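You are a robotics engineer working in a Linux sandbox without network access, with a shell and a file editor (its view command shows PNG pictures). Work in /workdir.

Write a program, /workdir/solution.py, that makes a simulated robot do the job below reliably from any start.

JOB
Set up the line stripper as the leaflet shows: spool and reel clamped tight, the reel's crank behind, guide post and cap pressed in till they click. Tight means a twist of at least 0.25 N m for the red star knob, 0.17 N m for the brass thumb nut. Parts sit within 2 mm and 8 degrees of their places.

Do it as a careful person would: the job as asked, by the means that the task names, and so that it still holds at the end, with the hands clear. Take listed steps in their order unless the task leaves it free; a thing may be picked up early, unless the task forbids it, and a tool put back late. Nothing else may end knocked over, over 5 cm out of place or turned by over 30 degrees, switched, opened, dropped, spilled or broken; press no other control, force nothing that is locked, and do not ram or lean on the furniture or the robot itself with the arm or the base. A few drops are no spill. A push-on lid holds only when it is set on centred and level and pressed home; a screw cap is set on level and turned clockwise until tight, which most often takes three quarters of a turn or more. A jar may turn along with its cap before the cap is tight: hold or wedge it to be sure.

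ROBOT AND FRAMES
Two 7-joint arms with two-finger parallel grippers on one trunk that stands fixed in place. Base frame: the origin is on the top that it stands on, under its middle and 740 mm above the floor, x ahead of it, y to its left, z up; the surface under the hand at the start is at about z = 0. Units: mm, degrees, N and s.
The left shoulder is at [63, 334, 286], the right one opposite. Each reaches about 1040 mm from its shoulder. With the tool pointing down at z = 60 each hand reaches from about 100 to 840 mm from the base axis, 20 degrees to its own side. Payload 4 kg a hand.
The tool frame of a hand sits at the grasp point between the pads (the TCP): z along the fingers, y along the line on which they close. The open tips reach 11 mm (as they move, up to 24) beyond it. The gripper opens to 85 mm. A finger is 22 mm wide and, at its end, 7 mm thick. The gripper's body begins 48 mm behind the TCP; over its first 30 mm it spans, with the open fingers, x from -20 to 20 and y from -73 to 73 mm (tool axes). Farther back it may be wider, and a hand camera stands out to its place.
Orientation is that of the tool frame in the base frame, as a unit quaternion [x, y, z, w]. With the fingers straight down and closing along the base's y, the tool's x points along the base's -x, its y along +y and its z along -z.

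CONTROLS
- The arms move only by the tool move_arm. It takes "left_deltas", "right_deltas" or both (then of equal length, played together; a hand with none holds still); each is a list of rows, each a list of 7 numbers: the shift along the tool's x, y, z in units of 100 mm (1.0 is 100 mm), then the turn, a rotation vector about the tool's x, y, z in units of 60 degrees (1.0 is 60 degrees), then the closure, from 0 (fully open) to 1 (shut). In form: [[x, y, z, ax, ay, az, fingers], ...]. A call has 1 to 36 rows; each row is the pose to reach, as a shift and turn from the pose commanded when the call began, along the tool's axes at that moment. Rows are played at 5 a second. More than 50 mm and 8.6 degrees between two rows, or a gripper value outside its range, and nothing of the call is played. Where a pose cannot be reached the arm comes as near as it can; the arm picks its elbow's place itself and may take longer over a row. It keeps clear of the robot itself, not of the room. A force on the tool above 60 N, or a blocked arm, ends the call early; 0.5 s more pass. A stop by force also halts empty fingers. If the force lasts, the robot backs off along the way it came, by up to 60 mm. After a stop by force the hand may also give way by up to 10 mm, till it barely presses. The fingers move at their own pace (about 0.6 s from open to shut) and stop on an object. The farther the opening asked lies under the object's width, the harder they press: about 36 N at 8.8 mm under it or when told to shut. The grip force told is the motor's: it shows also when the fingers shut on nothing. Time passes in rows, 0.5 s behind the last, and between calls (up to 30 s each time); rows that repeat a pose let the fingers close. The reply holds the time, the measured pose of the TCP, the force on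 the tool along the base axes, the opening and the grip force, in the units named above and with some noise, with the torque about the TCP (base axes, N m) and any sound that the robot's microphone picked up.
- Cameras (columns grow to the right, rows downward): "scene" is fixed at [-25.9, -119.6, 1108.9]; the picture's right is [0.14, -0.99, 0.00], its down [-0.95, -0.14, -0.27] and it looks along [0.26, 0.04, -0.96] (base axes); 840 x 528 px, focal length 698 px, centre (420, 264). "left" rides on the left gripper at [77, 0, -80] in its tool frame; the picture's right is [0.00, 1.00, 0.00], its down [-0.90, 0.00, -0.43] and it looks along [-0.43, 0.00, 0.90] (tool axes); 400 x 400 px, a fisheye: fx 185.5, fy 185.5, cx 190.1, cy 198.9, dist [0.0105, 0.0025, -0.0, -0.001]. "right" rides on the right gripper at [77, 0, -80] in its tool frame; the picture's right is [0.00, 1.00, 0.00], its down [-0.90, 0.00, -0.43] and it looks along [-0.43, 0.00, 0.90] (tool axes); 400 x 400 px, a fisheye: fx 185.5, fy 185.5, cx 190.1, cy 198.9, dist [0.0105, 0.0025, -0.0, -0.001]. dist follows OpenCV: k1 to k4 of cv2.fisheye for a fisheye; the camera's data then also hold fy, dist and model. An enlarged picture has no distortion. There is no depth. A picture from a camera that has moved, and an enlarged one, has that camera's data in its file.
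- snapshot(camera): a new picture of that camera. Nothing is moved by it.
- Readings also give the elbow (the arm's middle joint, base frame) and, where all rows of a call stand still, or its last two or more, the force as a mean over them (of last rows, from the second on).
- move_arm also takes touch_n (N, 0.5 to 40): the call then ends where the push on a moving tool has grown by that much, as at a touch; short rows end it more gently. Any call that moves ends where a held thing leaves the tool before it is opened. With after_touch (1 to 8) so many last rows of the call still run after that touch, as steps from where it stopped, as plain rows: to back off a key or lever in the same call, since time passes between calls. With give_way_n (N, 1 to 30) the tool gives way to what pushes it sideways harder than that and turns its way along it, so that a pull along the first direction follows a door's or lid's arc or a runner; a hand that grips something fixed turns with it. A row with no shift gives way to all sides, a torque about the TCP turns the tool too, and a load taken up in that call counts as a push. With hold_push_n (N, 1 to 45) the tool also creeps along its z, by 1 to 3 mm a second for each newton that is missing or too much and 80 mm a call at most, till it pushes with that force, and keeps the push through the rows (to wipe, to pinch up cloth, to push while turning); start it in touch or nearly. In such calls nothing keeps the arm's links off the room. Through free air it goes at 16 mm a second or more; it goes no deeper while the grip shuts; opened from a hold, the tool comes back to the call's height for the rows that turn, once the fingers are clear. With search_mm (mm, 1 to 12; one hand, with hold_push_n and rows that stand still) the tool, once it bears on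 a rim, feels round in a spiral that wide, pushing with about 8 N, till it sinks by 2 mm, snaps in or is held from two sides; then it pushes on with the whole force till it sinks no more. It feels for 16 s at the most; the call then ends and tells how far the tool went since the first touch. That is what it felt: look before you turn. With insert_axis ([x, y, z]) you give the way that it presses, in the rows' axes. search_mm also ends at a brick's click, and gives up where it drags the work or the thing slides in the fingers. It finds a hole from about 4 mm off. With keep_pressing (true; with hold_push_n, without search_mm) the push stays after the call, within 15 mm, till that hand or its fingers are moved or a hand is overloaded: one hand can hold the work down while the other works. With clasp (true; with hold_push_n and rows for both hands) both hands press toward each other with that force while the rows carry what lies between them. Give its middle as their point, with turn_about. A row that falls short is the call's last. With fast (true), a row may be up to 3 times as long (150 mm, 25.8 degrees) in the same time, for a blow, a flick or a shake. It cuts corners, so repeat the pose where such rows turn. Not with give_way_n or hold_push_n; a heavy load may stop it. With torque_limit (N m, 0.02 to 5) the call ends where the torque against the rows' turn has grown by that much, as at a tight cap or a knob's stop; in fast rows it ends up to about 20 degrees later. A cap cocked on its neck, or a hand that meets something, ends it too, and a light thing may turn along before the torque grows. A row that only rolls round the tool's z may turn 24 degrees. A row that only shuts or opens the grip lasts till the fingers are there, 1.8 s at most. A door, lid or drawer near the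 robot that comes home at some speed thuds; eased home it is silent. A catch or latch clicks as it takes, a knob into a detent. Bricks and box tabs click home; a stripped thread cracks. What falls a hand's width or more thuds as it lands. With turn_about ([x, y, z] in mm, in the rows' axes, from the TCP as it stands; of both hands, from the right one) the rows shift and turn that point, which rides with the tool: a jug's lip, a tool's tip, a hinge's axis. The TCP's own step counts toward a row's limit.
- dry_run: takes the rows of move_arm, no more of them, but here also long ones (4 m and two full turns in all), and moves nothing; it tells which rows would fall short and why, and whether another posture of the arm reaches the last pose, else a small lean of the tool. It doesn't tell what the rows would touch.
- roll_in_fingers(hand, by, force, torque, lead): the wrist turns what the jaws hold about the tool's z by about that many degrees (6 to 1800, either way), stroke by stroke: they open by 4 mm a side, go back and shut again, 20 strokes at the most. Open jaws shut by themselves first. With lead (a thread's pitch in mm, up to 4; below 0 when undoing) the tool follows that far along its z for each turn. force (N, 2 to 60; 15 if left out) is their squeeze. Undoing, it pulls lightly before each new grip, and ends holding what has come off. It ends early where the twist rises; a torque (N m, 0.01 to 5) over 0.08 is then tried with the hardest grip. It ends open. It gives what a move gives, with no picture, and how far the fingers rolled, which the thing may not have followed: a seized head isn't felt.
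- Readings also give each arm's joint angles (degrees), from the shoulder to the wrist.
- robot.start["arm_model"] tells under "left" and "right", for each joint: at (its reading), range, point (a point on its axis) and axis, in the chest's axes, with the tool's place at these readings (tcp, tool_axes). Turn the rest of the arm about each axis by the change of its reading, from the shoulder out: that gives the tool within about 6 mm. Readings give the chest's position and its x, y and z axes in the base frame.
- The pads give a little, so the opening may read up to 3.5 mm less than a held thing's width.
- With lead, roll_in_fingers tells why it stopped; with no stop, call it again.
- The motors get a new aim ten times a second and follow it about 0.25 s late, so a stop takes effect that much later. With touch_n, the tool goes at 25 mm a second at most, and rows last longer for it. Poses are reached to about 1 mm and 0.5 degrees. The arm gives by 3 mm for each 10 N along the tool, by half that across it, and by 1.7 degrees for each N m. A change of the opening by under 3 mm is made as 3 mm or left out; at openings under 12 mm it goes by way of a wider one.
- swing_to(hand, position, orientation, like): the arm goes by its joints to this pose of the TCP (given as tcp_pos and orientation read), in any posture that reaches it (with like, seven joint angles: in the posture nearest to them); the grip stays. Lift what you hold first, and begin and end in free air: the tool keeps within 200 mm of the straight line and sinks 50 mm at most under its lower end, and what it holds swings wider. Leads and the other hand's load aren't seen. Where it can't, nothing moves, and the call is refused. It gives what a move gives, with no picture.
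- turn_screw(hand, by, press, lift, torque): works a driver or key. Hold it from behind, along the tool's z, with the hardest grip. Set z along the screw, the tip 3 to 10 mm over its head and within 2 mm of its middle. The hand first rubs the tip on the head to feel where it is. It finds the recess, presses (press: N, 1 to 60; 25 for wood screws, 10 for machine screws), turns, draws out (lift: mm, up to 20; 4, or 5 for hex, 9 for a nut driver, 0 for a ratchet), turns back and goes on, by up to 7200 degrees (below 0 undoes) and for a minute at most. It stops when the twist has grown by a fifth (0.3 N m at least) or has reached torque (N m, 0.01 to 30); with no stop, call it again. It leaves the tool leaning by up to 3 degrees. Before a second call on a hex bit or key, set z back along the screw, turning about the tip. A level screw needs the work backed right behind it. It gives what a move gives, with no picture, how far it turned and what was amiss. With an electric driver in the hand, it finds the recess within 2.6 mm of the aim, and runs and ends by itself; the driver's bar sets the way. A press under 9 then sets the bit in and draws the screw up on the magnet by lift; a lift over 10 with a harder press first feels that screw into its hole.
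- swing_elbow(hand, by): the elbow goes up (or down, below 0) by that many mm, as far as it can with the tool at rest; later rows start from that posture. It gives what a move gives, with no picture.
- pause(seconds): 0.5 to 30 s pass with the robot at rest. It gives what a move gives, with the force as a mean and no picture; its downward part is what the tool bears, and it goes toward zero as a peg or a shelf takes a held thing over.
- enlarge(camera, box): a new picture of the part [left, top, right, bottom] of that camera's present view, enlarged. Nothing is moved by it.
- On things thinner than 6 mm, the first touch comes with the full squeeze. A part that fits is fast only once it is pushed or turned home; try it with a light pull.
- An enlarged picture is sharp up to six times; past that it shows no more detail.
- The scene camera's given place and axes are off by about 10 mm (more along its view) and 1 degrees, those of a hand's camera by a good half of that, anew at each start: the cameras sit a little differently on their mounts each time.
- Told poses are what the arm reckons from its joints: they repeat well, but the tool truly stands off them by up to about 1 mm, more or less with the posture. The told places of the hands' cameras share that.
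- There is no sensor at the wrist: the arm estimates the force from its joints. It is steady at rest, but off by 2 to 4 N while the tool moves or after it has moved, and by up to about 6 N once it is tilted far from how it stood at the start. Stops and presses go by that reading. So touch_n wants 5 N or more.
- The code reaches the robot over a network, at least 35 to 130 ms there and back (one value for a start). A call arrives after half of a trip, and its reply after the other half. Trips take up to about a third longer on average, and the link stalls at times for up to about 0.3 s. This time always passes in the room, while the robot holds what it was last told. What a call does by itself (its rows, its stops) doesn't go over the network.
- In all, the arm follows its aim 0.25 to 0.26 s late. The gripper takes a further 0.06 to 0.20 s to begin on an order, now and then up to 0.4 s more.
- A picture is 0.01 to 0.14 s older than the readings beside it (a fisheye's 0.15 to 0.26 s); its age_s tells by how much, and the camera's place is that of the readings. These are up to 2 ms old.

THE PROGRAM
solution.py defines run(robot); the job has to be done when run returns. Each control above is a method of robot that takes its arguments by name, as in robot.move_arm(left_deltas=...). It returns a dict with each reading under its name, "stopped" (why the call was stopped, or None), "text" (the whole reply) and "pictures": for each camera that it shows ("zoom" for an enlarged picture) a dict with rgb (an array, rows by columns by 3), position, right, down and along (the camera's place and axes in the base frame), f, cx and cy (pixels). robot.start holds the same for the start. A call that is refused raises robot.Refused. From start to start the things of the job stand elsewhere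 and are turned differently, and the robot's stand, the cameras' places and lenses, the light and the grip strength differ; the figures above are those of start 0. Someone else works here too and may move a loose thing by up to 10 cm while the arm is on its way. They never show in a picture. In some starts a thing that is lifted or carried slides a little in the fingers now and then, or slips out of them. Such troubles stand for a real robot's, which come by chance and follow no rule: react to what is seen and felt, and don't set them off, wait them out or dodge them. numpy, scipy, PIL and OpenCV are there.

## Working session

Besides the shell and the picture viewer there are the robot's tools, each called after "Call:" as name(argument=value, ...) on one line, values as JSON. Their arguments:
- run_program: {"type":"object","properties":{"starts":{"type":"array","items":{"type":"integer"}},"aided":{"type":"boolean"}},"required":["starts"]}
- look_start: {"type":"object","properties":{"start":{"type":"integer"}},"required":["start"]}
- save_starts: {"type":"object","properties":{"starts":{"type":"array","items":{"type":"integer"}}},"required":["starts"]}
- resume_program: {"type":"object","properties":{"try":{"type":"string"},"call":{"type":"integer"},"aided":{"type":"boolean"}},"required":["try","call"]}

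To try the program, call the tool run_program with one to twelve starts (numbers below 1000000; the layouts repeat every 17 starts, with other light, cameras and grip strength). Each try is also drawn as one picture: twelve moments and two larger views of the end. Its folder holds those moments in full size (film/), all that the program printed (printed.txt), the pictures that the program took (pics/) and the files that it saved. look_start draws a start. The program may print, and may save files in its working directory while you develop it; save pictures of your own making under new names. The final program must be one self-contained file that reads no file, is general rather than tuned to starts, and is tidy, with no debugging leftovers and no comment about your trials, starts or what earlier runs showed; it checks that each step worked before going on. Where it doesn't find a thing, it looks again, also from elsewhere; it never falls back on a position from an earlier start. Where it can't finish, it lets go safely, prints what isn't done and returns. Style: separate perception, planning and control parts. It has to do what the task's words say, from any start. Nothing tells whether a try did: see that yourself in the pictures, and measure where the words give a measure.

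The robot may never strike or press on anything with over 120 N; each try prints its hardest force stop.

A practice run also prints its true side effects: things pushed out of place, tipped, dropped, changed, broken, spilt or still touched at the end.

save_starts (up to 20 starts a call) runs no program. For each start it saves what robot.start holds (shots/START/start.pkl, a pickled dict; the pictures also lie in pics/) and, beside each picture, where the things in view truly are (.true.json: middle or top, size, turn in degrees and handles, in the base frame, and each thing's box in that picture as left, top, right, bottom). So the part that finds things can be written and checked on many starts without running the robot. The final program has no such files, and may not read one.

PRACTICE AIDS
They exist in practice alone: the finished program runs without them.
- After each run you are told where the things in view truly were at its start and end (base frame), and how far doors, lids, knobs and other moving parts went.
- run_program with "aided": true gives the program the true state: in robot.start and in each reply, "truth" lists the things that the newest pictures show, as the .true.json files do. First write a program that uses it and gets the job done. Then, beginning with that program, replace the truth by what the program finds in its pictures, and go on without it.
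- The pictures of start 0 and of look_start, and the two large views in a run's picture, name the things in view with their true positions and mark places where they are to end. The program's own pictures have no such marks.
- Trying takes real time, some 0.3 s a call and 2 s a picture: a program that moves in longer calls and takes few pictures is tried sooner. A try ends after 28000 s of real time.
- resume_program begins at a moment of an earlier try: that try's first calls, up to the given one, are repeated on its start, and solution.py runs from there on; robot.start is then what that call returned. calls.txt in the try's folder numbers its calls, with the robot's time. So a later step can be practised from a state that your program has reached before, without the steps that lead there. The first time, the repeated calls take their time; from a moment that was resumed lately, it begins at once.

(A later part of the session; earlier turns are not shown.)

Call:
run_program(starts=[108,109,110,111,112,113,114,115])

```text
start 108: the program ran to its end; ended at 3039 s after 1300 calls; force stops 0; side effects: none; picture: runs/030_start108/film.png
truly, at the start (base frame, mm): silver drive plate middle [65.0, 119.0, 5.0], turned 83.0 degrees; cream take-up spool middle [375.0, 477.0, 50.0], turned -155.0 degrees; black clamp disc middle [313.0, 627.0, 15.0], turned -66.0 degrees; brass guide roller middle [256.0, 146.0, 22.0], turned 11.0 degrees; small braid reel middle [427.0, -220.0, 59.0], turned -83.0 degrees; black foot clamp middle [326.0, -230.0, 15.0], turned 143.0 degrees; black foot clamp middle [345.0, -312.0, 15.0], turned 103.0 degrees; red star knob middle [138.0, 512.0, 8.0], turned 87.0 degrees; steel guide post middle [385.0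, 232.0, 65.0], turned -90.0 degrees; blue roller cap middle [388.0, 62.0, 18.0], turned 101.0 degrees; brass thumb nut middle [373.0, -17.0, 7.0], turned -43.0 degrees; brass thumb nut middle [275.0, -93.0, 7.0], turned 104.0 degrees; leaflet middle [538.0, 148.0, 133.0], turned -93.0 degrees; parts board middle [384.0, 162.0, 15.0], turned -90.0 degrees; parts board middle [368.0, -247.0, 8.0], turned -83.0 degrees
truly, at the end (base frame, mm): silver drive plate middle [235.0, 305.0, 65.0], turned 4.0 degrees; cream take-up spool middle [235.0, 305.0, 110.0], turned -180.0 degrees; black clamp disc middle [234.0, 305.0, 155.0], turned -171.0 degrees; brass guide roller middle [280.0, 200.0, 101.0], turned 11.0 degrees; small braid reel middle [228.0, 44.0, 71.0], turned -90.0 degrees; black foot clamp middle [210.0, 127.0, 33.0], turned -90.0 degrees; black foot clamp middle [210.0, -37.0, 33.0], turned 90.0 degrees; red star knob middle [235.0, 305.0, 168.0], turned 52.0 degrees; steel guide post middle [280.0, 200.0, 71.0], turned -105.0 degrees; blue roller cap middle [280.0, 200.0, 120.0], turned 86.0 degrees; brass thumb nut middle [210.0, 127.0, 45.0], turned -9.0 degrees; brass thumb nut middle [210.0, -37.0, 45.0], turned 89.0 degrees; parts board middle [325.0, 550.0, 5.0], turned -104.0 degrees; parts board middle [368.0, -247.0, 8.0], turned -83.0 degrees; rinse bottle middle [363.0, 840.0, 52.0], turned -90.0 degrees
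Trying again: the silver drive plate has slipped out.
The silver drive plate is fitted.
The cream take-up spool is fitted.
The black clamp disc is fitted.
The red star knob has taken a twist of 0.29 N m.
The red star knob is fitted.
The steel guide post is fitted.
The brass guide roller is fitted.
The blue roller cap is fitted.
The small braid reel is fitted.
The black foot clamp is fitted.
Trying again: the black foot clamp is not where it was.
Trying again: the black foot clamp is not where it was.
Trying again: the black foot clamp is not where it was.
Trying again: the black foot clamp is not where it was.
Trying again: the black foot clamp was no longer in its place.
Trying again: the black foot clamp is not where it was.
Trying again: the black foot clamp is not where it was.
Trying again: the black foot clamp is not where it was.
Trying again: the black foot clamp is not where it was.
Trying again: the black foot clamp was no longer in its place.
Trying again: the black foot clamp has slipped out.
Trying again: the black foot clamp is not where it was.
The black foot clamp is fitted.
The brass thumb nut has taken a twist of 0.27 N m.
The brass thumb nut is fitted.
The brass thumb nut has taken a twist of 0.20 N m.
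The brass thumb nut is fitted.
The stripper is set up.

start 109: the program ran to its end; ended at 2183 s after 881 calls; force stops 0; side effects: none; picture: runs/030_start109/film.png
truly, at the start (base frame, mm): silver drive plate middle [376.0, 39.0, 14.0], turned -83.0 degrees; cream take-up spool middle [442.0, 206.0, 50.0], turned -27.0 degrees; black clamp disc middle [513.0, 312.0, 15.0], turned 121.0 degrees; brass guide roller middle [106.0, -162.0, 10.0], turned -177.0 degrees; small braid reel middle [330.0, -526.0, 59.0], turned -115.0 degrees; black foot clamp middle [247.0, -456.0, 15.0], turned -115.0 degrees; black foot clamp middle [206.0, -543.0, 15.0], turned -115.0 degrees; red star knob middle [62.0, 103.0, 8.0], turned 171.0 degrees; steel guide post middle [455.0, -93.0, 65.0], turned -92.0 degrees; blue roller cap middle [431.0, -250.0, 18.0], turned -172.0 degrees; brass thumb nut middle [141.0, -558.0, 17.0], turned -108.0 degrees; brass thumb nut middle [182.0, -495.0, 17.0], turned -130.0 degrees; leaflet middle [598.0, -97.0, 133.0], turned -90.0 degrees; parts board middle [453.0, -163.0, 15.0], turned -92.0 degrees; parts board middle [264.0, -517.0, 8.0], turned -115.0 degrees
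truly, at the end (base frame, mm): silver drive plate middle [285.0, 55.0, 65.0], turned -86.0 degrees; cream take-up spool middle [285.0, 55.0, 110.0], turned -87.0 degrees; black clamp disc middle [284.0, 55.0, 155.0], turned 105.0 degrees; brass guide roller middle [330.0, -50.0, 101.0], turned -132.0 degrees; small braid reel middle [278.0, -206.0, 71.0], turned -90.0 degrees; black foot clamp middle [260.0, -123.0, 33.0], turned 90.0 degrees; black foot clamp middle [260.0, -287.0, 33.0], turned 90.0 degrees; red star knob middle [285.0, 55.0, 168.0], turned 52.0 degrees; steel guide post middle [330.0, -50.0, 71.0], turned -91.0 degrees; blue roller cap middle [330.0, -50.0, 120.0], turned -127.0 degrees; brass thumb nut middle [260.0, -287.0, 45.0], turned 11.0 degrees; brass thumb nut middle [260.0, -123.0, 45.0], turned -162.0 degrees; rinse bottle middle [413.0, 590.0, 52.0], turned -90.0 degrees; washer tin middle [341.0, 580.0, 21.0], turned -90.0 degrees; parts board middle [264.0, -517.0, 8.0], turned -115.0 degrees; grease tub middle [341.0, 665.0, 24.0], turned -90.0 degrees
Trying again: the silver drive plate is not where it was.
Trying again: the silver drive plate was no longer in its place.
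The silver drive plate is fitted.
The cream take-up spool is fitted.
The black clamp disc is fitted.
The red star knob has taken a twist of 0.65 N m.
The red star knob is fitted.
The steel guide post is fitted.
The brass guide roller is fitted.
The blue roller cap is fitted.
The small braid reel is fitted.
The black foot clamp is fitted.
Trying again: the hand has fallen short.
Trying again: the hand has fallen short.
Trying again: the hand has fallen short.
The black foot clamp is fitted.
The brass thumb nut has taken a twist of 0.22 N m.
The brass thumb nut is fitted.
The brass thumb nut has taken a twist of 0.24 N m.
The brass thumb nut is fitted.
The stripper is set up.

start 110: the program ran to its end; ended at 1613 s after 711 calls; force stops 0; side effects: none; picture: runs/030_start110/film.png
truly, at the start (base frame, mm): silver drive plate middle [342.0, -70.0, 17.0], turned -172.0 degrees; cream take-up spool middle [417.0, 223.0, 40.0], turned 81.0 degrees; black clamp disc middle [160.0, 56.0, 5.0], turned -153.0 degrees; brass guide roller middle [507.0, 355.0, 20.0], turned 107.0 degrees; small braid reel middle [362.0, -406.0, 59.0], turned -107.0 degrees; black foot clamp middle [265.0, -341.0, 15.0], turned -88.0 degrees; black foot clamp middle [241.0, -439.0, 15.0], turned -107.0 degrees; red star knob middle [361.0, 483.0, 13.0], turned 50.0 degrees; steel guide post middle [435.0, 70.0, 65.0], turned -90.0 degrees; blue roller cap middle [424.0, -195.0, 8.0], turned 85.0 degrees; brass thumb nut middle [283.0, -477.0, 17.0], turned 11.0 degrees; brass thumb nut middle [220.0, -240.0, 11.0], turned -68.0 degrees; leaflet middle [594.0, 0.0, 133.0], turned -90.0 degrees; parts board middle [435.0, 0.0, 15.0], turned -90.0 degrees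; parts board middle [296.0, -406.0, 8.0], turned -107.0 degrees
truly, at the end (base frame, mm): silver drive plate middle [285.0, 155.0, 65.0], turned -180.0 degrees; cream take-up spool middle [285.0, 155.0, 110.0], turned 89.0 degrees; black clamp disc middle [285.0, 155.0, 155.0], turned -93.0 degrees; brass guide roller middle [330.0, 50.0, 101.0], turned 18.0 degrees; small braid reel middle [278.0, -105.0, 71.0], turned -90.0 degrees; black foot clamp middle [260.0, -23.0, 33.0], turned -90.0 degrees; black foot clamp middle [261.0, -187.0, 33.0], turned -90.0 degrees; red star knob middle [285.0, 155.0, 168.0], turned -74.0 degrees; steel guide post middle [330.0, 50.0, 71.0], turned -105.0 degrees; blue roller cap middle [330.0, 50.0, 120.0], turned 85.0 degrees; brass thumb nut middle [260.0, -187.0, 45.0], turned 25.0 degrees; brass thumb nut middle [260.0, -23.0, 45.0], turned -10.0 degrees; parts board middle [296.0, -406.0, 8.0], turned -107.0 degrees; parts board middle [386.0, 375.0, 5.0], turned -78.0 degrees; rinse bottle middle [413.0, 690.0, 52.0], turned -90.0 degrees; washer tin middle [341.0, 680.0, 21.0], turned -90.0 degrees
The silver drive plate is fitted.
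The cream take-up spool is fitted.
The black clamp disc is fitted.
The red star knob has taken a twist of 0.74 N m.
The red star knob is fitted.
The steel guide post is fitted.
The brass guide roller is fitted.
The blue roller cap is fitted.
The small braid reel is fitted.
The black foot clamp is fitted.
The black foot clamp is fitted.
The brass thumb nut has taken a twist of 0.30 N m.
The brass thumb nut is fitted.
The brass thumb nut has taken a twist of 0.27 N m.
The brass thumb nut is fitted.
The stripper is set up.

start 111: the program ran to its end; ended at 1331 s after 622 calls; force stops 0; side effects: none; picture: runs/030_start111/film.png
truly, at the start (base frame, mm): silver drive plate middle [35.0, 154.0, 5.0], turned -140.0 degrees; cream take-up spool middle [505.0, 296.0, 50.0], turned -108.0 degrees; black clamp disc middle [300.0, 303.0, 15.0], turned -108.0 degrees; brass guide roller middle [450.0, -334.0, 10.0], turned 170.0 degrees; small braid reel middle [497.0, -448.0, 59.0], turned -87.0 degrees; black foot clamp middle [343.0, -447.0, 15.0], turned -82.0 degrees; black foot clamp middle [351.0, -524.0, 15.0], turned -16.0 degrees; red star knob middle [424.0, 105.0, 8.0], turned 21.0 degrees; steel guide post middle [432.0, -107.0, 65.0], turned -93.0 degrees; blue roller cap middle [421.0, -247.0, 18.0], turned -73.0 degrees; brass thumb nut middle [175.0, -433.0, 7.0], turned 139.0 degrees; brass thumb nut middle [430.0, -580.0, 17.0], turned 153.0 degrees; leaflet middle [586.0, -117.0, 133.0], turned -88.0 degrees; parts board middle [391.0, -488.0, 8.0], turned -82.0 degrees; parts board middle [428.0, -177.0, 15.0], turned -93.0 degrees; parts board middle [430.0, 267.0, 5.0], turned -86.0 degrees
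truly, at the end (base frame, mm): cream take-up spool middle [285.0, 55.0, 110.0], turned 180.0 degrees; black clamp disc middle [285.0, 55.0, 155.0], turned -124.0 degrees; brass guide roller middle [450.0, -334.0, 10.0], turned 170.0 degrees; small braid reel middle [497.0, -448.0, 59.0], turned -87.0 degrees; black foot clamp middle [343.0, -447.0, 15.0], turned -82.0 degrees; black foot clamp middle [351.0, -524.0, 15.0], turned -16.0 degrees; red star knob middle [285.0, 55.0, 168.0], turned -7.0 degrees; steel guide post middle [335.0, -123.0, 65.0], turned -86.0 degrees; blue roller cap middle [420.0, -247.0, 18.0], turned -72.0 degrees; brass thumb nut middle [175.0, -433.0, 7.0], turned 139.0 degrees; brass thumb nut middle [430.0, -580.0, 17.0], turned 153.0 degrees; rinse bottle middle [413.0, 590.0, 52.0], turned -90.0 degrees; washer tin middle [341.0, 580.0, 21.0], turned -90.0 degrees; parts board middle [391.0, -488.0, 8.0], turned -82.0 degrees
The silver drive plate is fitted.
The cream take-up spool is fitted.
The black clamp disc is fitted.
The red star knob has taken a twist of 0.41 N m.
The red star knob is fitted.
Trying again: the steel guide post does not go down.
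Trying again: the steel guide post does not go down.
Trying again: the steel guide post does not go down.
Trying again: the steel guide post does not go down.
Trying again: the steel guide post does not go down.
Trying again: the steel guide post does not go down.
Trying again: the steel guide post does not go down.
Trying again: the steel guide post does not go down.
Trying again: the steel guide post does not go down.
Trying again: the steel guide post does not go down.
Trying again: the steel guide post does not go down.
Trying again: the steel guide post does not go down.
Trying again: the steel guide post does not go down.
Trying again: the steel guide post does not go down.
Stopped: the steel guide post cannot be fitted.
Not fitted: steel guide post, brass guide roller, blue roller cap, small braid reel, black foot clamp, black foot clamp, brass thumb nut, brass thumb nut.

start 112: the program ran to its end; ended at 1524 s after 678 calls; force stops 0; side effects: none; picture: runs/030_start112/film.png
truly, at the start (base frame, mm): silver drive plate middle [386.0, 283.0, 12.0], turned 36.0 degrees; cream take-up spool middle [408.0, 403.0, 50.0], turned 9.0 degrees; black clamp disc middle [263.0, 534.0, 15.0], turned -147.0 degrees; brass guide roller middle [578.0, 367.0, 10.0], turned 39.0 degrees; small braid reel middle [459.0, -263.0, 59.0], turned -86.0 degrees; black foot clamp middle [353.0, -241.0, 15.0], turned -86.0 degrees; black foot clamp middle [347.0, -345.0, 15.0], turned -85.0 degrees; red star knob middle [106.0, 506.0, 8.0], turned -163.0 degrees; steel guide post middle [417.0, 172.0, 65.0], turned -86.0 degrees; blue roller cap middle [442.0, -70.0, 8.0], turned -151.0 degrees; brass thumb nut middle [187.0, -214.0, 7.0],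 turned 89.0 degrees; brass thumb nut middle [407.0, -129.0, 7.0], turned 156.0 degrees; leaflet middle [587.0, 94.0, 133.0], turned -88.0 degrees; parts board middle [422.0, 102.0, 15.0], turned -86.0 degrees; parts board middle [398.0, -287.0, 8.0], turned -86.0 degrees
truly, at the end (base frame, mm): silver drive plate middle [285.0, 255.0, 65.0], turned 90.0 degrees; cream take-up spool middle [285.0, 255.0, 110.0], turned 0.0 degrees; black clamp disc middle [285.0, 255.0, 155.0], turned -158.0 degrees; brass guide roller middle [330.0, 150.0, 101.0], turned -21.0 degrees; small braid reel middle [278.0, -5.0, 71.0], turned -90.0 degrees; black foot clamp middle [260.0, 77.0, 33.0], turned -90.0 degrees; black foot clamp middle [260.0, -87.0, 33.0], turned -90.0 degrees; red star knob middle [285.0, 255.0, 168.0], turned -127.0 degrees; steel guide post middle [330.0, 150.0, 71.0], turned -105.0 degrees; blue roller cap middle [330.0, 150.0, 120.0], turned -165.0 degrees; brass thumb nut middle [260.0, -87.0, 45.0], turned 89.0 degrees; brass thumb nut middle [260.0, 77.0, 45.0], turned -159.0 degrees; parts board middle [398.0, -287.0, 8.0], turned -86.0 degrees; parts board middle [360.0, 460.0, 5.0], turned -90.0 degrees; rinse bottle middle [413.0, 790.0, 52.0], turned -90.0 degrees
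The silver drive plate is fitted.
The cream take-up spool is fitted.
The black clamp disc is fitted.
The red star knob has taken a twist of 0.41 N m.
The red star knob is fitted.
The steel guide post is fitted.
The brass guide roller is fitted.
The blue roller cap is fitted.
The small braid reel is fitted.
The black foot clamp is fitted.
The black foot clamp is fitted.
The brass thumb nut has taken a twist of 0.20 N m.
The brass thumb nut is fitted.
The brass thumb nut has taken a twist of 0.26 N m.
The brass thumb nut is fitted.
The stripper is set up.

start 113: the program ran to its end; ended at 1865 s after 769 calls; force stops 0; side effects: none; picture: runs/030_start113/film.png
truly, at the start (base frame, mm): silver drive plate middle [423.0, 284.0, 5.0], turned -161.0 degrees; cream take-up spool middle [440.0, 476.0, 50.0], turned 30.0 degrees; black clamp disc middle [111.0, 491.0, 5.0], turned -110.0 degrees; brass guide roller middle [160.0, 43.0, 10.0], turned -94.0 degrees; small braid reel middle [539.0, -258.0, 59.0], turned -93.0 degrees; black foot clamp middle [436.0, -225.0, 15.0], turned -93.0 degrees; black foot clamp middle [431.0, -320.0, 15.0], turned -93.0 degrees; red star knob middle [193.0, 601.0, 8.0], turned -117.0 degrees; steel guide post middle [421.0, 191.0, 65.0], turned -91.0 degrees; blue roller cap middle [397.0, -34.0, 8.0], turned 116.0 degrees; brass thumb nut middle [323.0, 117.0, 19.0], turned 38.0 degrees; brass thumb nut middle [378.0, -216.0, 17.0], turned 111.0 degrees; leaflet middle [575.0, 105.0, 133.0], turned -90.0 degrees; parts board middle [420.0, 121.0, 15.0], turned -91.0 degrees
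truly, at the end (base frame, mm): silver drive plate middle [285.0, 255.0, 65.0], turned -90.0 degrees; cream take-up spool middle [285.0, 255.0, 110.0], turned 1.0 degrees; black clamp disc middle [285.0, 256.0, 155.0], turned -109.0 degrees; brass guide roller middle [330.0, 150.0, 101.0], turned -35.0 degrees; small braid reel middle [278.0, -4.0, 71.0], turned -90.0 degrees; black foot clamp middle [260.0, 77.0, 33.0], turned -90.0 degrees; black foot clamp middle [260.0, -87.0, 33.0], turned -90.0 degrees; red star knob middle [285.0, 255.0, 168.0], turned 96.0 degrees; steel guide post middle [330.0, 150.0, 71.0], turned -105.0 degrees; blue roller cap middle [330.0, 150.0, 120.0], turned 101.0 degrees; brass thumb nut middle [260.0, 77.0, 45.0], turned 10.0 degrees; brass thumb nut middle [260.0, -87.0, 45.0], turned 161.0 degrees; parts board middle [391.0, 487.0, 5.0], turned -112.0 degrees; parts board middle [475.0, -275.0, 8.0], turned -93.0 degrees; rinse bottle middle [413.0, 790.0, 52.0], turned -90.0 degrees
The silver drive plate is fitted.
The cream take-up spool is fitted.
Trying again: the fingers have missed the black clamp disc.
Trying again: the black clamp disc was no longer in its place.
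The black clamp disc is fitted.
The red star knob has taken a twist of 0.63 N m.
The red star knob is fitted.
The steel guide post is fitted.
The brass guide roller is fitted.
The blue roller cap is fitted.
The small braid reel is fitted.
The black foot clamp is fitted.
The black foot clamp is fitted.
Trying again: the brass thumb nut is not where it was.
The brass thumb nut has taken a twist of 0.20 N m.
The brass thumb nut is fitted.
The brass thumb nut has taken a twist of 0.19 N m.
The brass thumb nut is fitted.
The stripper is set up.

start 114: the program ran to its end; ended at 1861 s after 801 calls; force stops 0; side effects: none; picture: runs/030_start114/film.png
truly, at the start (base frame, mm): silver drive plate middle [289.0, -160.0, 17.0], turned -13.0 degrees; cream take-up spool middle [507.0, 120.0, 50.0], turned 178.0 degrees; black clamp disc middle [328.0, 255.0, 15.0], turned 77.0 degrees; brass guide roller middle [335.0, -266.0, 22.0], turned 34.0 degrees; small braid reel middle [306.0, -559.0, 59.0], turned -61.0 degrees; black foot clamp middle [201.0, -584.0, 15.0], turned -61.0 degrees; black foot clamp middle [247.0, -668.0, 15.0], turned -61.0 degrees; red star knob middle [146.0, 18.0, 8.0], turned -72.0 degrees; steel guide post middle [428.0, -152.0, 65.0], turned -93.0 degrees; blue roller cap middle [428.0, -362.0, 8.0], turned -32.0 degrees; brass thumb nut middle [188.0, -397.0, 7.0], turned 171.0 degrees; brass thumb nut middle [382.0, -385.0, 7.0], turned -61.0 degrees; leaflet middle [591.0, -300.0, 133.0], turned -92.0 degrees; parts board middle [424.0, -222.0, 15.0], turned -93.0 degrees; parts board middle [410.0, 157.0, 5.0], turned -96.0 degrees; parts board middle [261.0, -606.0, 8.0], turned -61.0 degrees
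truly, at the end (base frame, mm): silver drive plate middle [285.0, -44.0, 65.0], turned 0.0 degrees; cream take-up spool middle [285.0, -45.0, 110.0], turned 179.0 degrees; black clamp disc middle [286.0, -45.0, 155.0], turned 16.0 degrees; brass guide roller middle [330.0, -149.0, 101.0], turned 72.0 degrees; small braid reel middle [277.0, -304.0, 71.0], turned -90.0 degrees; black foot clamp middle [261.0, -223.0, 33.0], turned 90.0 degrees; black foot clamp middle [260.0, -387.0, 33.0], turned -88.0 degrees; red star knob middle [285.0, -45.0, 168.0], turned -127.0 degrees; steel guide post middle [330.0, -150.0, 71.0], turned -90.0 degrees; blue roller cap middle [330.0, -150.0, 120.0], turned 43.0 degrees; brass thumb nut middle [260.0, -223.0, 45.0], turned -156.0 degrees; brass thumb nut middle [260.0, -387.0, 45.0], turned -127.0 degrees; rinse bottle middle [413.0, 490.0, 52.0], turned -90.0 degrees; washer tin middle [341.0, 480.0, 21.0], turned -90.0 degrees; grease tub middle [341.0, 565.0, 24.0], turned -90.0 degrees; oil bottle middle [413.0, 575.0, 35.0], turned -90.0 degrees
The silver drive plate is fitted.
The cream take-up spool is fitted.
The black clamp disc is fitted.
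The red star knob has taken a twist of 0.49 N m.
The red star knob is fitted.
The steel guide post is fitted.
The brass guide roller is fitted.
The blue roller cap is fitted.
The small braid reel is fitted.
The black foot clamp is fitted.
The black foot clamp is fitted.
The brass thumb nut has taken a twist of 0.25 N m.
The brass thumb nut is fitted.
The brass thumb nut has taken a twist of 0.28 N m.
The brass thumb nut is fitted.
The stripper is set up.

start 115: the program ran to its end; ended at 1939 s after 870 calls; force stops 0; side effects: none; picture: runs/030_start115/film.png
truly, at the start (base frame, mm): silver drive plate middle [323.0, 351.0, 5.0], turned -158.0 degrees; cream take-up spool middle [417.0, 152.0, 50.0], turned 12.0 degrees; black clamp disc middle [18.0, 141.0, 5.0], turned -75.0 degrees; brass guide roller middle [203.0, -76.0, 22.0], turned -160.0 degrees; small braid reel middle [270.0, -550.0, 59.0], turned -112.0 degrees; black foot clamp middle [183.0, -485.0, 15.0], turned -112.0 degrees; black foot clamp middle [147.0, -574.0, 15.0], turned -112.0 degrees; red star knob middle [260.0, 252.0, 18.0], turned 125.0 degrees; steel guide post middle [381.0, -79.0, 65.0], turned -88.0 degrees; blue roller cap middle [374.0, -310.0, 8.0], turned -157.0 degrees; brass thumb nut middle [465.0, -408.0, 7.0], turned 140.0 degrees; brass thumb nut middle [359.0, -357.0, 7.0], turned -129.0 degrees; leaflet middle [542.0, -146.0, 133.0], turned -92.0 degrees; parts board middle [384.0, -149.0, 15.0], turned -88.0 degrees; parts board middle [204.0, -545.0, 8.0], turned -112.0 degrees; parts board middle [340.0, 203.0, 5.0], turned -94.0 degrees
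truly, at the end (base frame, mm): silver drive plate middle [235.0, 5.0, 65.0], turned -90.0 degrees; cream take-up spool middle [235.0, 5.0, 110.0], turned 1.0 degrees; black clamp disc middle [235.0, 5.0, 155.0], turned -136.0 degrees; brass guide roller middle [280.0, -100.0, 101.0], turned 155.0 degrees; small braid reel middle [227.0, -254.0, 71.0], turned -90.0 degrees; black foot clamp middle [210.0, -173.0, 33.0], turned 90.0 degrees; black foot clamp middle [210.0, -337.0, 33.0], turned -90.0 degrees; red star knob middle [235.0, 5.0, 168.0], turned 112.0 degrees; steel guide post middle [280.0, -100.0, 71.0], turned -90.0 degrees; blue roller cap middle [280.0, -100.0, 120.0], turned -142.0 degrees; brass thumb nut middle [210.0, -337.0, 45.0], turned 179.0 degrees; brass thumb nut middle [210.0, -173.0, 45.0], turned -109.0 degrees; rinse bottle middle [363.0, 540.0, 52.0], turned -90.0 degrees; washer tin middle [291.0, 530.0, 21.0], turned -90.0 degrees; oil bottle middle [363.0, 625.0, 35.0], turned -90.0 degrees; grease tub middle [291.0, 615.0, 24.0], turned -90.0 degrees
The silver drive plate is fitted.
The cream take-up spool is fitted.
The black clamp disc is fitted.
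The red star knob has taken a twist of 0.68 N m.
The red star knob is fitted.
The steel guide post is fitted.
The brass guide roller is fitted.
The blue roller cap is fitted.
The small braid reel is fitted.
The black foot clamp is fitted.
The black foot clamp is fitted.
Trying again: the brass thumb nut is not where it was.
Trying again: the brass thumb nut was no longer in its place.
The brass thumb nut has taken a twist of 0.21 N m.
The brass thumb nut is fitted.
The brass thumb nut has taken a twist of 0.24 N m.
The brass thumb nut is fitted.
The stripper is set up.
```

```bash
cd /workdir && ls runs/030_start111 runs/030_start111/film | head -40 && ls runs/030_start111/pics | wc -l && wc -l runs/030_start111/calls.txt && sed -n 1,5p runs/030_start111/calls.txt | cut -c1-300; wc -l src/*.py
```

```text
runs/030_start111:
calls.txt
film
film.png
pics
printed.txt
solution.py

runs/030_start111/film:
00_0s.png
01_28s.png
02_75s.png
03_107s.png
04_177s.png
05_249s.png
06_439s.png
07_553s.png
08_764s.png
09_950s.png
10_1243s.png
11_1331s.png
278
622 runs/030_start111/calls.txt
1 0.1 s snapshot
2 0.2 s snapshot
3 8.7 s swing_to
4 15.8 s swing_to
5 15.9 s enlarge
   374 src/a_geometry.py
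   240 src/b_models.py
   173 src/c_cameras.py
   400 src/d_finding.py
   261 src/e_planning.py
   318 src/f_grasping.py
   310 src/g_control.py
   404 src/h_job.py
  2480 total
```

View /workdir/runs/030_start111/film.png

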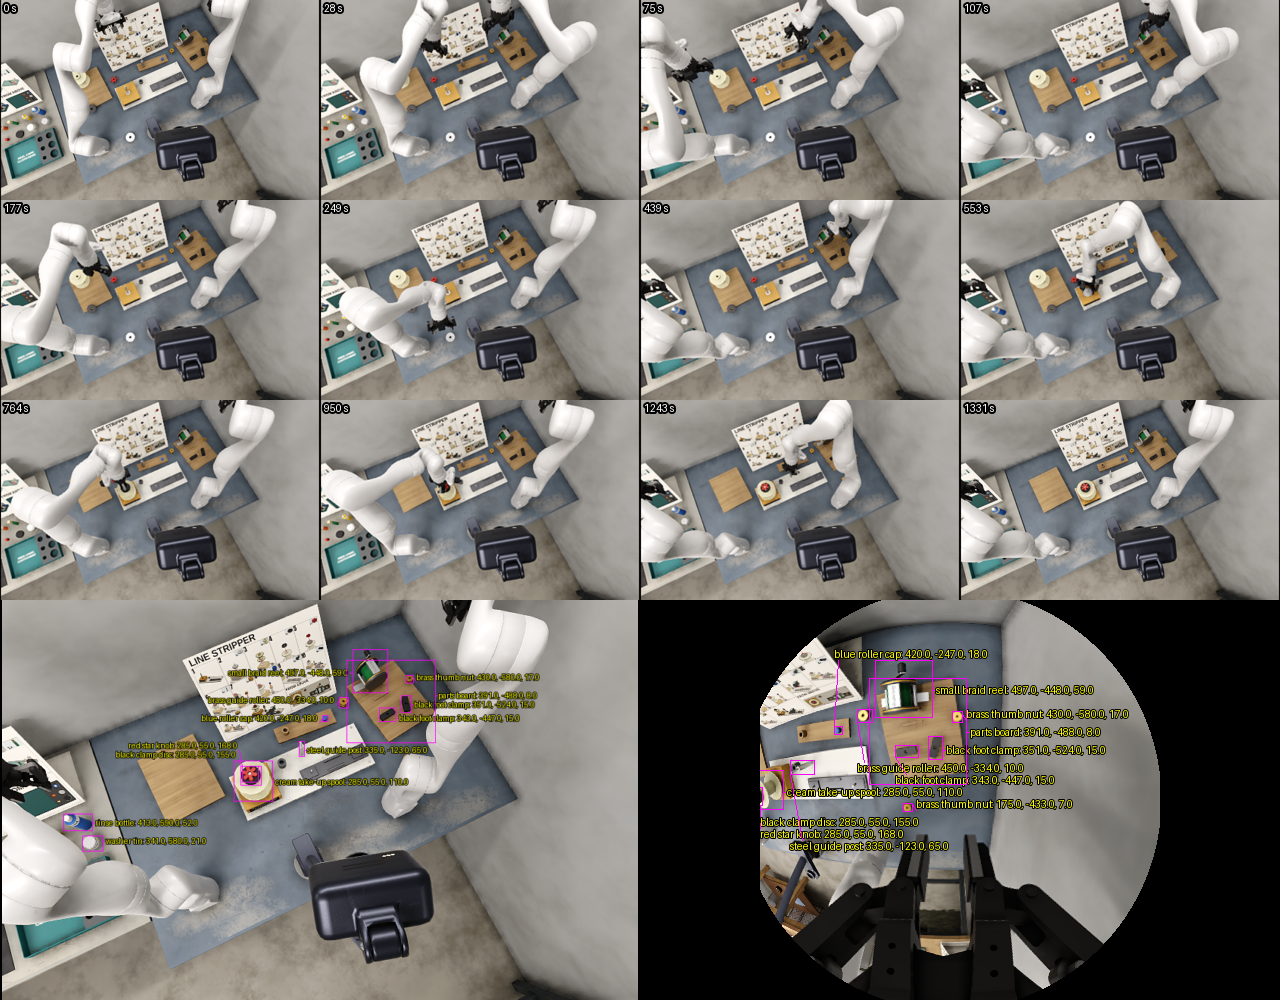

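```bash
cd /workdir && cat src/h_job.py | head -480
```

```text
# ======================================================================================
# The job: looking round
# ======================================================================================

SURVEY_POINTS = ((-155, 450), (145, 450), (145, 150), (-155, 150))    # in the stripper's frame, for the left hand
SEARCH_ORDER = (REEL, SPOOL, POST, KNOB, CAP, PLATE, DISC, CLAMP, NUT, ROLLER)


class Lookout:
    """Moves the cameras about, and keeps the world up to date."""

    def __init__(self, rig):
        self.rig, self.world = rig, rig.world

    def _first_look(self):
        """Looks from high above until the stripper shows. Gives its pose and the views."""
        rig, views = self.rig, []
        rig.spread_out()
        for aside in (0, 120):
            for hand, arm in rig.arms.items():
                views += arm.camera.wide(rig.solids)
                for tool in calibration_poses(hand, aside):
                    if self._try_to_go(hand, tool):
                        views += arm.camera.wide(rig.solids)
                arm.camera.balance = white_balance([view for view in views if view.camera is arm.camera])
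                rig.park()
            calibrate(views)
            stripper = find_stripper(views)
            if stripper.score >= POSSIBLE:
                return stripper.frame, views
        raise Trouble("the stripper is not to be seen")

    def survey(self):
        """Calibrates the cameras and finds the stripper, the furniture and the parts."""
        rig, world = self.rig, self.world
        stripper, views = self._first_look()
        world.things = [Thing(STRIPPER, stripper), Thing(UNSEEN, stripper)]
        world.things.append(Thing(LEAFLET, find_leaflet(stripper, views, TRUNK + world.stripper.solids).frame))
        rig.spread_out()
        views += self._sweep((0, 0, 0))
        calibrate(views)
        world.things = [Thing(STRIPPER, find_stripper(views).frame)]
        world.things.append(Thing(LEAFLET, find_leaflet(world.stripper.frame, views, world.screens).frame))
        world.things += [Thing(board.shape, board.frame) for board in find_boards(self._bench, views, world.screens)]
        for any_attitude, kind in itertools.product((False, True), SEARCH_ORDER):
            count = self.missing(kind)
            fits = find_parts(kind, count + 2, self._bench, views, world, any_attitude)[:count] if count else []
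            world.things += [Thing(kind.shape, found.frame, kind) for found in fits if found.score >= SURE]
        for kind in SEARCH_ORDER:
            self._follow_up(kind, self._bench, views)

    @property
    def _bench(self):
        return apply(self.world.stripper.frame, BENCH)

    def missing(self, kind):
        return sum(other is kind for other, _ in STEPS) - sum(thing.kind is kind for thing in self.world.things)

    def _sweep(self, offset):
        """Wide views of the whole bench."""
        views = []
        for hand in sorted(SIDES, key=lambda hand: hand != self.rig.arm.hand):
            for x, y in SURVEY_POINTS[::-1]:
                point = apply(self.world.stripper.frame, (x, y * SIDES[hand], 0)) + offset
                if self._go_to_see(point, 100, 430, [hand], TRUNK):
                    views += self.rig.arm.camera.wide(self.rig.solids)
        return views

    def _go_to_see(self, point, radius, distance, hands, screens, eyes=()):
        """Brings the camera of one of these hands to where it sees the point. Tells whether it could."""
        rig = self.rig
        options = {hand: viewpoint(Space(hand, self.world), screens, point, radius, distance, rig.arms[hand].tool, eyes)
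                   for hand in hands}
        hands = sorted(hands, key=lambda hand: options[hand][0] + 8 * (hand != rig.arm.hand))
        return any(self._try_to_go(hand, options[hand][1]) for hand in hands if options[hand][1] is not None)

    def _try_to_go(self, hand, tool):
        try:
            self.rig.use(hand)
            self.rig.go(tool)
        except Trouble as trouble:
            print(f"A view is left out: {trouble}.")
            return False
        return True

    def _views_of(self, part, count):
        """Close views of a part from different sides."""
        rig, radius, views = self.rig, part.shape.radius, []
        screens = self.world.without(part).screens
        point = part.middle + UP * (part.solids.tops.max() - part.middle[2]) / 2
        for _ in range(count):
            if self._go_to_see(point, 0.8 * radius, 200 + radius, SIDES, screens, [view.eye for view in views]):
                views.append(rig.arm.camera.close(rig.arm.tool, part.middle, radius + 20, rig.solids))
        return views

    def _look_for(self, kind, frame, least=SURE):
        """Takes a close look at where a missing part may lie."""
        part = Thing(kind.shape, frame, kind)
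        self.world.things.append(part)
        try:
            found = refit(part, self._views_of(part, 3), self.world)
        finally:
            self.world.things.remove(part)
        if found.score >= least and not self.world.accounts_for(found.middle):
            self.world.things.append(Thing(kind.shape, found.frame, kind))

    def _follow_up(self, kind, area, views, least=SURE):
        """Goes to each place where these views may show a missing part."""
        for found in find_fallen(kind, 4, area, views, self.world) if self.missing(kind) else []:
            if self.missing(kind) and found.score >= POSSIBLE:
                self._look_for(kind, found.frame, least)

    def search(self, kind):
        """Looks all over the bench for a missing part."""
        missing, views = self.missing(kind), []
        for offset, least in (((40, 50, 0), SURE), ((-60, -60, 0), LIKELY)):
            if self.missing(kind) == missing:
                views += self._sweep(offset)
                self._follow_up(kind, self._bench, views, least)
                self.world.mirages = []

    def lose(self, part):
        """Looks for a part round where it was last, then at that very place and the seat below, then everywhere."""
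        self.world.things.remove(part)
        kind, around, views = part.kind, part.middle * (1, 1, 0), []
        missing = self.missing(kind)
        for _ in range(3):
            if self._go_to_see(around, 100, 400, SIDES, TRUNK, [view.eye for view in views[::2]]):
                views += self.rig.arm.camera.wide(self.rig.solids)
        self._follow_up(kind, np.clip([around - 250, around + 250], *self._bench), views)
        below = [shifted(seat, UP * kind.stays_up) for seat in self.world.seats(kind)
                 if length(seat[:2, 3] - around[:2]) < 40]
        for frame in [*below, part.frame]:
            if self.missing(kind) == missing:
                self._look_for(kind, frame)
        if self.missing(kind) == missing:
            self.search(kind)

    def inspect(self, part):
        """Measures where the part lies, and gives the views.
        If it is gone, or the fingers keep missing it, it is searched for."""
        views = self._views_of(part, 2)
        found = refit(part, views, self.world)
        if len(part.missed) >= 4:
            self.world.mirages = [part.middle]
        if len(part.missed) >= 4 or found.score < LIKELY:
            self.lose(part)
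            raise Trouble(f"the {part.kind.name} was no longer in its place")
        part.frame = found.frame
        return views

    def recheck(self, part):
        """Measures how a fitted part lies now that another one covers some of it."""
        found = fit(part.shape, part.frame, self._views_of(part, 2), self.world.without(part).screens, 6, LEVEL_MOVES)
        if found.score >= LIKELY:
            part.frame = found.frame

    def confirm(self, part, views):
        """A last look from over the part, just before the hand goes down."""
        rig, world = self.rig, self.world.without(part)
        view = rig.arm.camera.close(rig.arm.tool, part.middle, part.shape.radius + 12, rig.solids)
        found = fit(part.shape, part.frame, [view], world.screens, 3, LEVEL_MOVES)
        if found.score < 0.3 or length(found.middle - part.middle) > 3:
            return False
        views = views + [view]
        part.frame = levelled(fit(part.shape, part.frame, views, world.screens, 2), views, world).frame
        return True

    def look_in_hand(self):
        """Follows how the held part has moved in the fingers since the last such look."""
        arm, load = self.rig.arm, self.rig.arm.load
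        shape = load.part.shape
        view = arm.camera.close(arm.tool, apply(arm.held, shape.middle), shape.radius + 10, self.rig.solids)
        expected = load.seen.frame if load.seen else load.in_tool
        seen = fit_in_hand(shape, expected, arm.tool, view, self.world.without(load.part).screens)
        if seen.score >= LIKELY:
            load.in_tool = slid(load, seen)
            load.seen = seen


def slid(load, seen):
    """The pose of a held part after a look at it. The first look counts only where it clearly differs from the plan;
    later ones count by how they differ from the one before. A picture tells little about depth."""
    before = load.seen or Fit(seen.shape, load.in_tool)
    shift, sight = (seen.middle - before.middle) * (1, 0, 1), unit(before.middle - CAMERA_PLACE)
    if load.seen:
        shift *= length(np.cross(shift, sight)) > 0.6 or length(shift) > 7
    else:
        shift -= sight * shift[2] / sight[2]
        shift *= np.interp(length(shift), (1.5, 3), (0.3, 1))
    turn = min((turn_of(seen.frame @ inverse(frame)) for frame in (before.frame, load.in_tool)), key=length)
    turn *= length(turn) > 1.5 + (30 if load.seen else 90) / seen.shape.radius
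    middle = apply(load.in_tool, seen.shape.middle)
    return twist(middle + shift, turn) @ pose(-middle) @ load.in_tool


# ======================================================================================
# The job: the leaflet's steps
# ======================================================================================

ATTEMPTS = 14


def misfit(part, seat):
    """How far the part is off its seat: sideways, upward and in its attitude."""
    shape, local = part.shape, inverse(seat) @ part.frame
    offset = apply(local, shape.middle) - shape.middle
    if part.kind.reversible and local[2, 2] < 0:
        local = local @ pose(roll=180)
    turned = wrap(yaw_of(local), shape.period) if shape.period and not part.kind.lead else 0
    return length(offset[:2]), offset[2], max(tilt_of(local), abs(turned))


def sits(part, seat, raised=0.0):
    aside, above, angle = misfit(part, seat)
    return aside < 2.5 and -4 < above < raised + 2.5 and angle < 7


class Fitter:
    def __init__(self, robot):
        self.world = World()
        self.rig = Rig(robot, self.world)
        self.lookout = Lookout(self.rig)

    @property
    def undone(self):
        return [kind.name for kind, _ in STEPS[sum(thing.fitted for thing in self.world.things):]]

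    def work(self):
        """Does the steps in their order."""
        self.lookout.survey()
        for kind, seat in STEPS:
            self._do_step(kind, self.world.stripper.frame @ seat)
            print(f"The {kind.name} is fitted.")

    def stand_back(self):
        """Lets go of what a hand still holds, at need on whatever is below it, and parks the arm."""
        with contextlib.suppress(Trouble):
            self._free_hand()
        arm = self.rig.arm
        if arm.load:
            lower(arm, shifted(arm.held, -UP * arm.load.part.shape.lowest(arm.held)), 0)
            let_go(arm)
        self.rig.park()

    def _do_step(self, kind, seat):
        for _ in range(ATTEMPTS):
            try:
                self._free_hand()
                if self._advance(kind, seat):
                    return
            except Trouble as trouble:
                print(f"Trying again: {trouble}.")
        raise Trouble(f"the {kind.name} cannot be fitted")

    def _advance(self, kind, seat):
        """Does the next thing that the step needs. Tells whether the step is complete."""
        world, lookout = self.world, self.lookout
        if not world.loose(kind):
            lookout.search(kind)
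        if not world.loose(kind):
            raise Trouble(f"no {kind.name} is to be seen")
        part = min(world.loose(kind), key=lambda part: length(part.middle - seat[:3, 3]) + 100 * len(part.missed))
        for other in list(hindrances(world, part, seat)):
            self._clear_away(other)
        views = lookout.inspect(part)
        if sits(part, seat, raised=kind.stays_up + 1):
            part.fitted = self._fasten(part, seat)
            if part.fitted:
                part.frame = shifted(part.frame, -UP * misfit(part, seat)[1])
            return part.fitted
        transfer = TransferPlanner(world, part).to(seat_target(kind, seat)) or set_aside(world, part, seat)
        if transfer:
            self._carry_out(transfer, views)
        elif not any(self._clear_away(other) for other in crowders(world, part)):
            raise Trouble(f"there is no way to take the {kind.name}")
        return False

    def _clear_away(self, part):
        views = self.lookout.inspect(part)
        transfer = set_aside(self.world, part)
        if transfer:
            self._carry_out(transfer, views)
        return bool(transfer)

    def _carry_out(self, transfer, views):
        self._take(transfer, views)
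        self._put(transfer.goal, transfer.target.entry)

    def _take(self, transfer, views):
        part, arm = transfer.part, self.rig.use(transfer.hand)
        tool = part.frame @ transfer.grasp
        missed, part.missed = part.missed, (*part.missed, tool)
        arm.set_opening(transfer.opening)
        self.rig.go(backed(tool, HOVER))
        if not self.lookout.confirm(part, views):
            raise Trouble(f"the {part.kind.name} is not where it was")
        try:
            grip(arm, transfer)
        except Trouble:
            arm.set_opening(transfer.opening)
            arm.follow([backed(tool, HOVER)], 15)
            raise
        part.missed = missed
        self.lookout.look_in_hand()
        lift(arm, 25)
        self.rig.forget_clicks()

    def _put(self, goal, entry=0.0):
        """Brings the held part onto its seat, which has an entry height, or onto a free spot."""
        arm, load = self.rig.arm, self.rig.arm.load
        shape, name = load.part.shape, load.part.kind.name
        self.rig.go(shifted(goal, UP * (entry + 20)) @ inverse(load.in_tool))
        for _ in range(2):
            self.lookout.look_in_hand()
            if not can_place(self.world, arm.hand, load, goal, entry):
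                if entry:
                    raise Trouble(f"the {name} has moved too far in the fingers")
                goal = shifted(arm.held, UP * (shape.lowest(goal) - shape.lowest(arm.held)))
            arm.follow([shifted(goal, UP * (entry + 10)) @ inverse(load.in_tool)], 6)
            if insert(arm, goal, entry) if entry else lower(arm, goal, 0) < 8:
                return let_go(arm)
            lift(arm, entry + 20 + (goal - arm.held)[2, 3])
        raise Trouble(f"the {name} does not go down")

    def _free_hand(self):
        """After a trouble: sets down what the hand still holds, or looks for what it has lost."""
        arm = self.rig.arm
        if not arm.load:
            return
        load, part = arm.load, arm.load.part
        part.frame = arm.held
        try:
            arm.rest()
            self._put(plan_set_down(self.world, arm.hand, arm.tool, load))
        except Dropped:
            part.frame, arm.load = arm.held, None
            arm.set_opening(load.width + RELEASE_GAP)
            arm.follow([drawn_in(arm.hand, shifted(arm.tool, UP * 60))], 15)
            self.lookout.lose(part)

    def _fasten(self, part, seat):
        """Presses or screws a part home that lies on its seat. Tells whether it is fast."""
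        if part.kind.clicks:
            return self.rig.clicked or self._press(part, seat)
        return self._screw(part, seat) if part.kind.lead else True

    def _press(self, part, seat):
        rig = self.rig
        hand, tool = plan_press(self.world, part, seat, rig.arm.hand, rig.arm.tool)
        arm = rig.use(hand)
        arm.set_opening(0)
        rig.go(shifted(tool, UP * 25))
        return press_home(arm, tool)

    def _go_to_turn(self, part, seat):
        """Brings a hand over a part on its thread, and gives the strokes that it can make there."""
        rig = self.rig
        strokes = plan_strokes(self.world, part, seat, rig.arm.hand)
        if not strokes:
            raise Trouble(f"there is no room to turn the {part.kind.name}")
        rig.use(strokes.hand).set_opening(strokes.opening)
        rig.go(backed(strokes.start, HOVER))
        return strokes

    def _screw(self, part, seat):
        kind, strokes = part.kind, self._go_to_turn(part, seat)
        reached = tighten(self.rig.arm, kind, seat[:3, 3], strokes)
        print(f"The {kind.name} has taken a twist of {reached:.2f} N m.")
        part.frame = seat @ pose(yaw=yaw_of(self.rig.arm.tool @ FINGERS_DOWN))
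        self.lookout.inspect(part)
        return reached >= kind.tight and sits(part, seat) and not (kind is NUT and self._straighten_clamp(part, seat))

    def _straighten_clamp(self, nut, nut_seat):
        """If the nut's clamp has turned, loosens the nut and pinches the clamp straight. Tells whether it did."""
        world, rig = self.world, self.rig
        seat = min(world.seats(CLAMP), key=lambda seat: length(seat[:3, 3] - nut.middle))
        clamp = min((thing for thing in world.things if thing.kind is CLAMP), key=lambda thing: misfit(thing, seat))
        self.lookout.recheck(clamp)
        turned = misfit(clamp, seat)[2]
        if turned < 5.5:
            return False
        pinch = len(clamp.missed) < 2 and TransferPlanner(world, clamp, seat).to(seat_target(CLAMP, seat))
        if not pinch:
            print(f"A {CLAMP.name} stays turned by {turned:.0f} degrees.")
            return False
        clamp.missed += (seat @ pinch.grasp,)
        strokes = self._go_to_turn(nut, nut_seat)
        loosen(rig.arm, NUT, nut_seat[:3, 3], strokes)
        rig.use(pinch.hand).set_opening(pinch.opening)
        rig.go(backed(seat @ pinch.grasp, HOVER))
        squeeze(rig.arm, seat @ pinch.grasp)
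        return True


def run(robot):
    fitter = Fitter(robot)
    for action in (fitter.work, fitter.stand_back):
        try:
            action()
        except Trouble as trouble:
            print(f"Stopped: {trouble}.")
    print(f"Not fitted: {', '.join(fitter.undone)}." if fitter.undone else "The stripper is set up.")
```

```bash
cd /workdir && awk '$2>950' runs/030_start111/calls.txt | head -120 | tr '\n' ';' ; echo; ls runs/030_start111/pics | tail -90 | tr '\n' ' '; cat mont.py
```

```text
393 950.7 s move_arm;394 956.0 s move_arm;395 963.5 s move_arm;396 964.5 s move_arm;397 969.9 s move_arm;398 976.3 s move_arm;399 977.3 s move_arm;400 982.7 s move_arm;401 989.6 s move_arm;402 990.8 s move_arm;403 996.2 s move_arm;404 997.9 s move_arm;405 999.1 s move_arm;406 1000.1 s move_arm;407 1001.3 s move_arm;408 1003.0 s move_arm;409 1004.2 s move_arm;410 1005.6 s move_arm;411 1006.9 s move_arm;412 1008.4 s move_arm;413 1009.7 s swing_to;414 1010.8 s pause;415 1010.9 s enlarge;416 1016.8 s swing_to;417 1017.9 s pause;418 1018.0 s enlarge;419 1019.9 s swing_to;420 1021.0 s pause;421 1021.0 s enlarge;422 1026.6 s swing_to;423 1027.7 s pause;424 1027.8 s enlarge;425 1037.0 s swing_to;426 1040.6 s swing_to;427 1041.8 s pause;428 1043.4 s move_arm;429 1047.9 s swing_to;430 1052.2 s swing_to;431 1053.4 s move_arm;432 1054.5 s pause;433 1054.6 s enlarge;434 1059.5 s move_arm;435 1060.9 s move_arm;436 1061.0 s enlarge;437 1063.8 s move_arm;438 1064.8 s move_arm;439 1066.6 s swing_to;440 1067.6 s move_arm;441 1068.7 s pause;442 1068.8 s enlarge;443 1070.6 s move_arm;444 1071.9 s move_arm;445 1089.1 s move_arm;446 1089.9 s move_arm;447 1091.2 s move_arm;448 1098.7 s move_arm;449 1099.5 s move_arm;450 1101.3 s move_arm;451 1104.1 s move_arm;452 1104.2 s enlarge;453 1105.8 s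 move_arm;454 1107.1 s move_arm;455 1119.5 s move_arm;456 1120.2 s move_arm;457 1121.9 s move_arm;458 1139.1 s move_arm;459 1139.9 s move_arm;460 1141.3 s move_arm;461 1144.0 s move_arm;462 1145.0 s move_arm;463 1146.6 s swing_to;464 1147.7 s pause;465 1147.8 s enlarge;466 1149.1 s move_arm;467 1150.3 s move_arm;468 1152.3 s move_arm;469 1152.4 s enlarge;470 1153.8 s move_arm;471 1155.1 s move_arm;472 1157.1 s move_arm;473 1158.1 s move_arm;474 1159.1 s swing_to;475 1160.2 s pause;476 1160.4 s enlarge;477 1161.7 s move_arm;478 1162.9 s move_arm;479 1164.9 s move_arm;480 1165.0 s enlarge;481 1166.2 s move_arm;482 1167.5 s move_arm;483 1169.5 s move_arm;484 1170.4 s move_arm;485 1171.4 s swing_to;486 1172.5 s pause;487 1172.6 s enlarge;488 1173.8 s move_arm;489 1175.1 s move_arm;490 1177.0 s move_arm;491 1177.2 s enlarge;492 1178.4 s move_arm;493 1179.6 s move_arm;494 1181.5 s move_arm;495 1182.5 s move_arm;496 1183.5 s swing_to;497 1184.6 s pause;498 1184.7 s enlarge;499 1185.9 s move_arm;500 1187.2 s move_arm;501 1189.2 s move_arm;502 1189.2 s enlarge;503 1190.5 s move_arm;504 1191.7 s move_arm;505 1193.7 s move_arm;506 1194.7 s move_arm;507 1195.7 s swing_to;508 1196.8 s pause;509 1196.9 s enlarge;510 1198.1 s move_arm;511 1199.3 s move_arm;512 1201.3 s move_arm;
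372_zoom.json 372_zoom.png 375_zoom.json 375_zoom.png 378_zoom.json 378_zoom.png 381_zoom.json 381_zoom.png 385_zoom.json 385_zoom.png 388_zoom.json 388_zoom.png 394_zoom.json 394_zoom.png 401_zoom.json 401_zoom.png 404_zoom.json 404_zoom.png 460_zoom.json 460_zoom.png 463_zoom.json 463_zoom.png 466_zoom.json 466_zoom.png 469_zoom.json 469_zoom.png 479_zoom.json 479_zoom.png 482_zoom.json 482_zoom.png 488_zoom.json 488_zoom.png 498_zoom.json 498_zoom.png 512_zoom.json 512_zoom.png 516_zoom.json 516_zoom.png 523_zoom.json 523_zoom.png 527_zoom.json 527_zoom.png 534_zoom.json 534_zoom.png 538_zoom.json 538_zoom.png 546_zoom.json 546_zoom.png 550_zoom.json 550_zoom.png 557_zoom.json 557_zoom.png 561_zoom.json 561_zoom.png 568_zoom.json 568_zoom.png 572_zoom.json 572_zoom.png 579_zoom.json 579_zoom.png 583_zoom.json 583_zoom.png 590_zoom.json 590_zoom.png 594_zoom.json 594_zoom.png 602_zoom.json 602_zoom.png 606_zoom.json 606_zoom.png 613_zoom.json 613_zoom.png 617_zoom.json 617_zoom.png 624_zoom.json 624_zoom.png 628_zoom.json 628_zoom.png 635_zoom.json 635_zoom.png 639_zoom.json 639_zoom.png 646_zoom.json 646_zoom.png 650_zoom.json 650_zoom.png 657_zoom.json 657_zoom.png 662_zoom.json 662_zoom.png import sys,cv2,numpy as np
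def mont(ims,cols,w=None):
    ims=[cv2.imread(i) if isinstance(i,str) else i for i in ims]
    if w: ims=[cv2.resize(i,(w,int(i.shape[0]*w/i.shape[1])),interpolation=cv2.INTER_AREA) for i in ims]
    H=max(i.shape[0] for i in ims);W=max(i.shape[1] for i in ims)
    rows=(len(ims)+cols-1)//cols
    o=np.zeros((rows*H,cols*W,3),np.uint8)
    for k,i in enumerate(ims):
        o[k//cols*H:k//cols*H+i.shape[0],k%cols*W:k%cols*W+i.shape[1]]=i
    return o
if __name__=='__main__':
    out,cols,w=sys.argv[1],int(sys.argv[2]),int(sys.argv[3])
    cv2.imwrite(out,mont(sys.argv[4:],cols,w or None))
```

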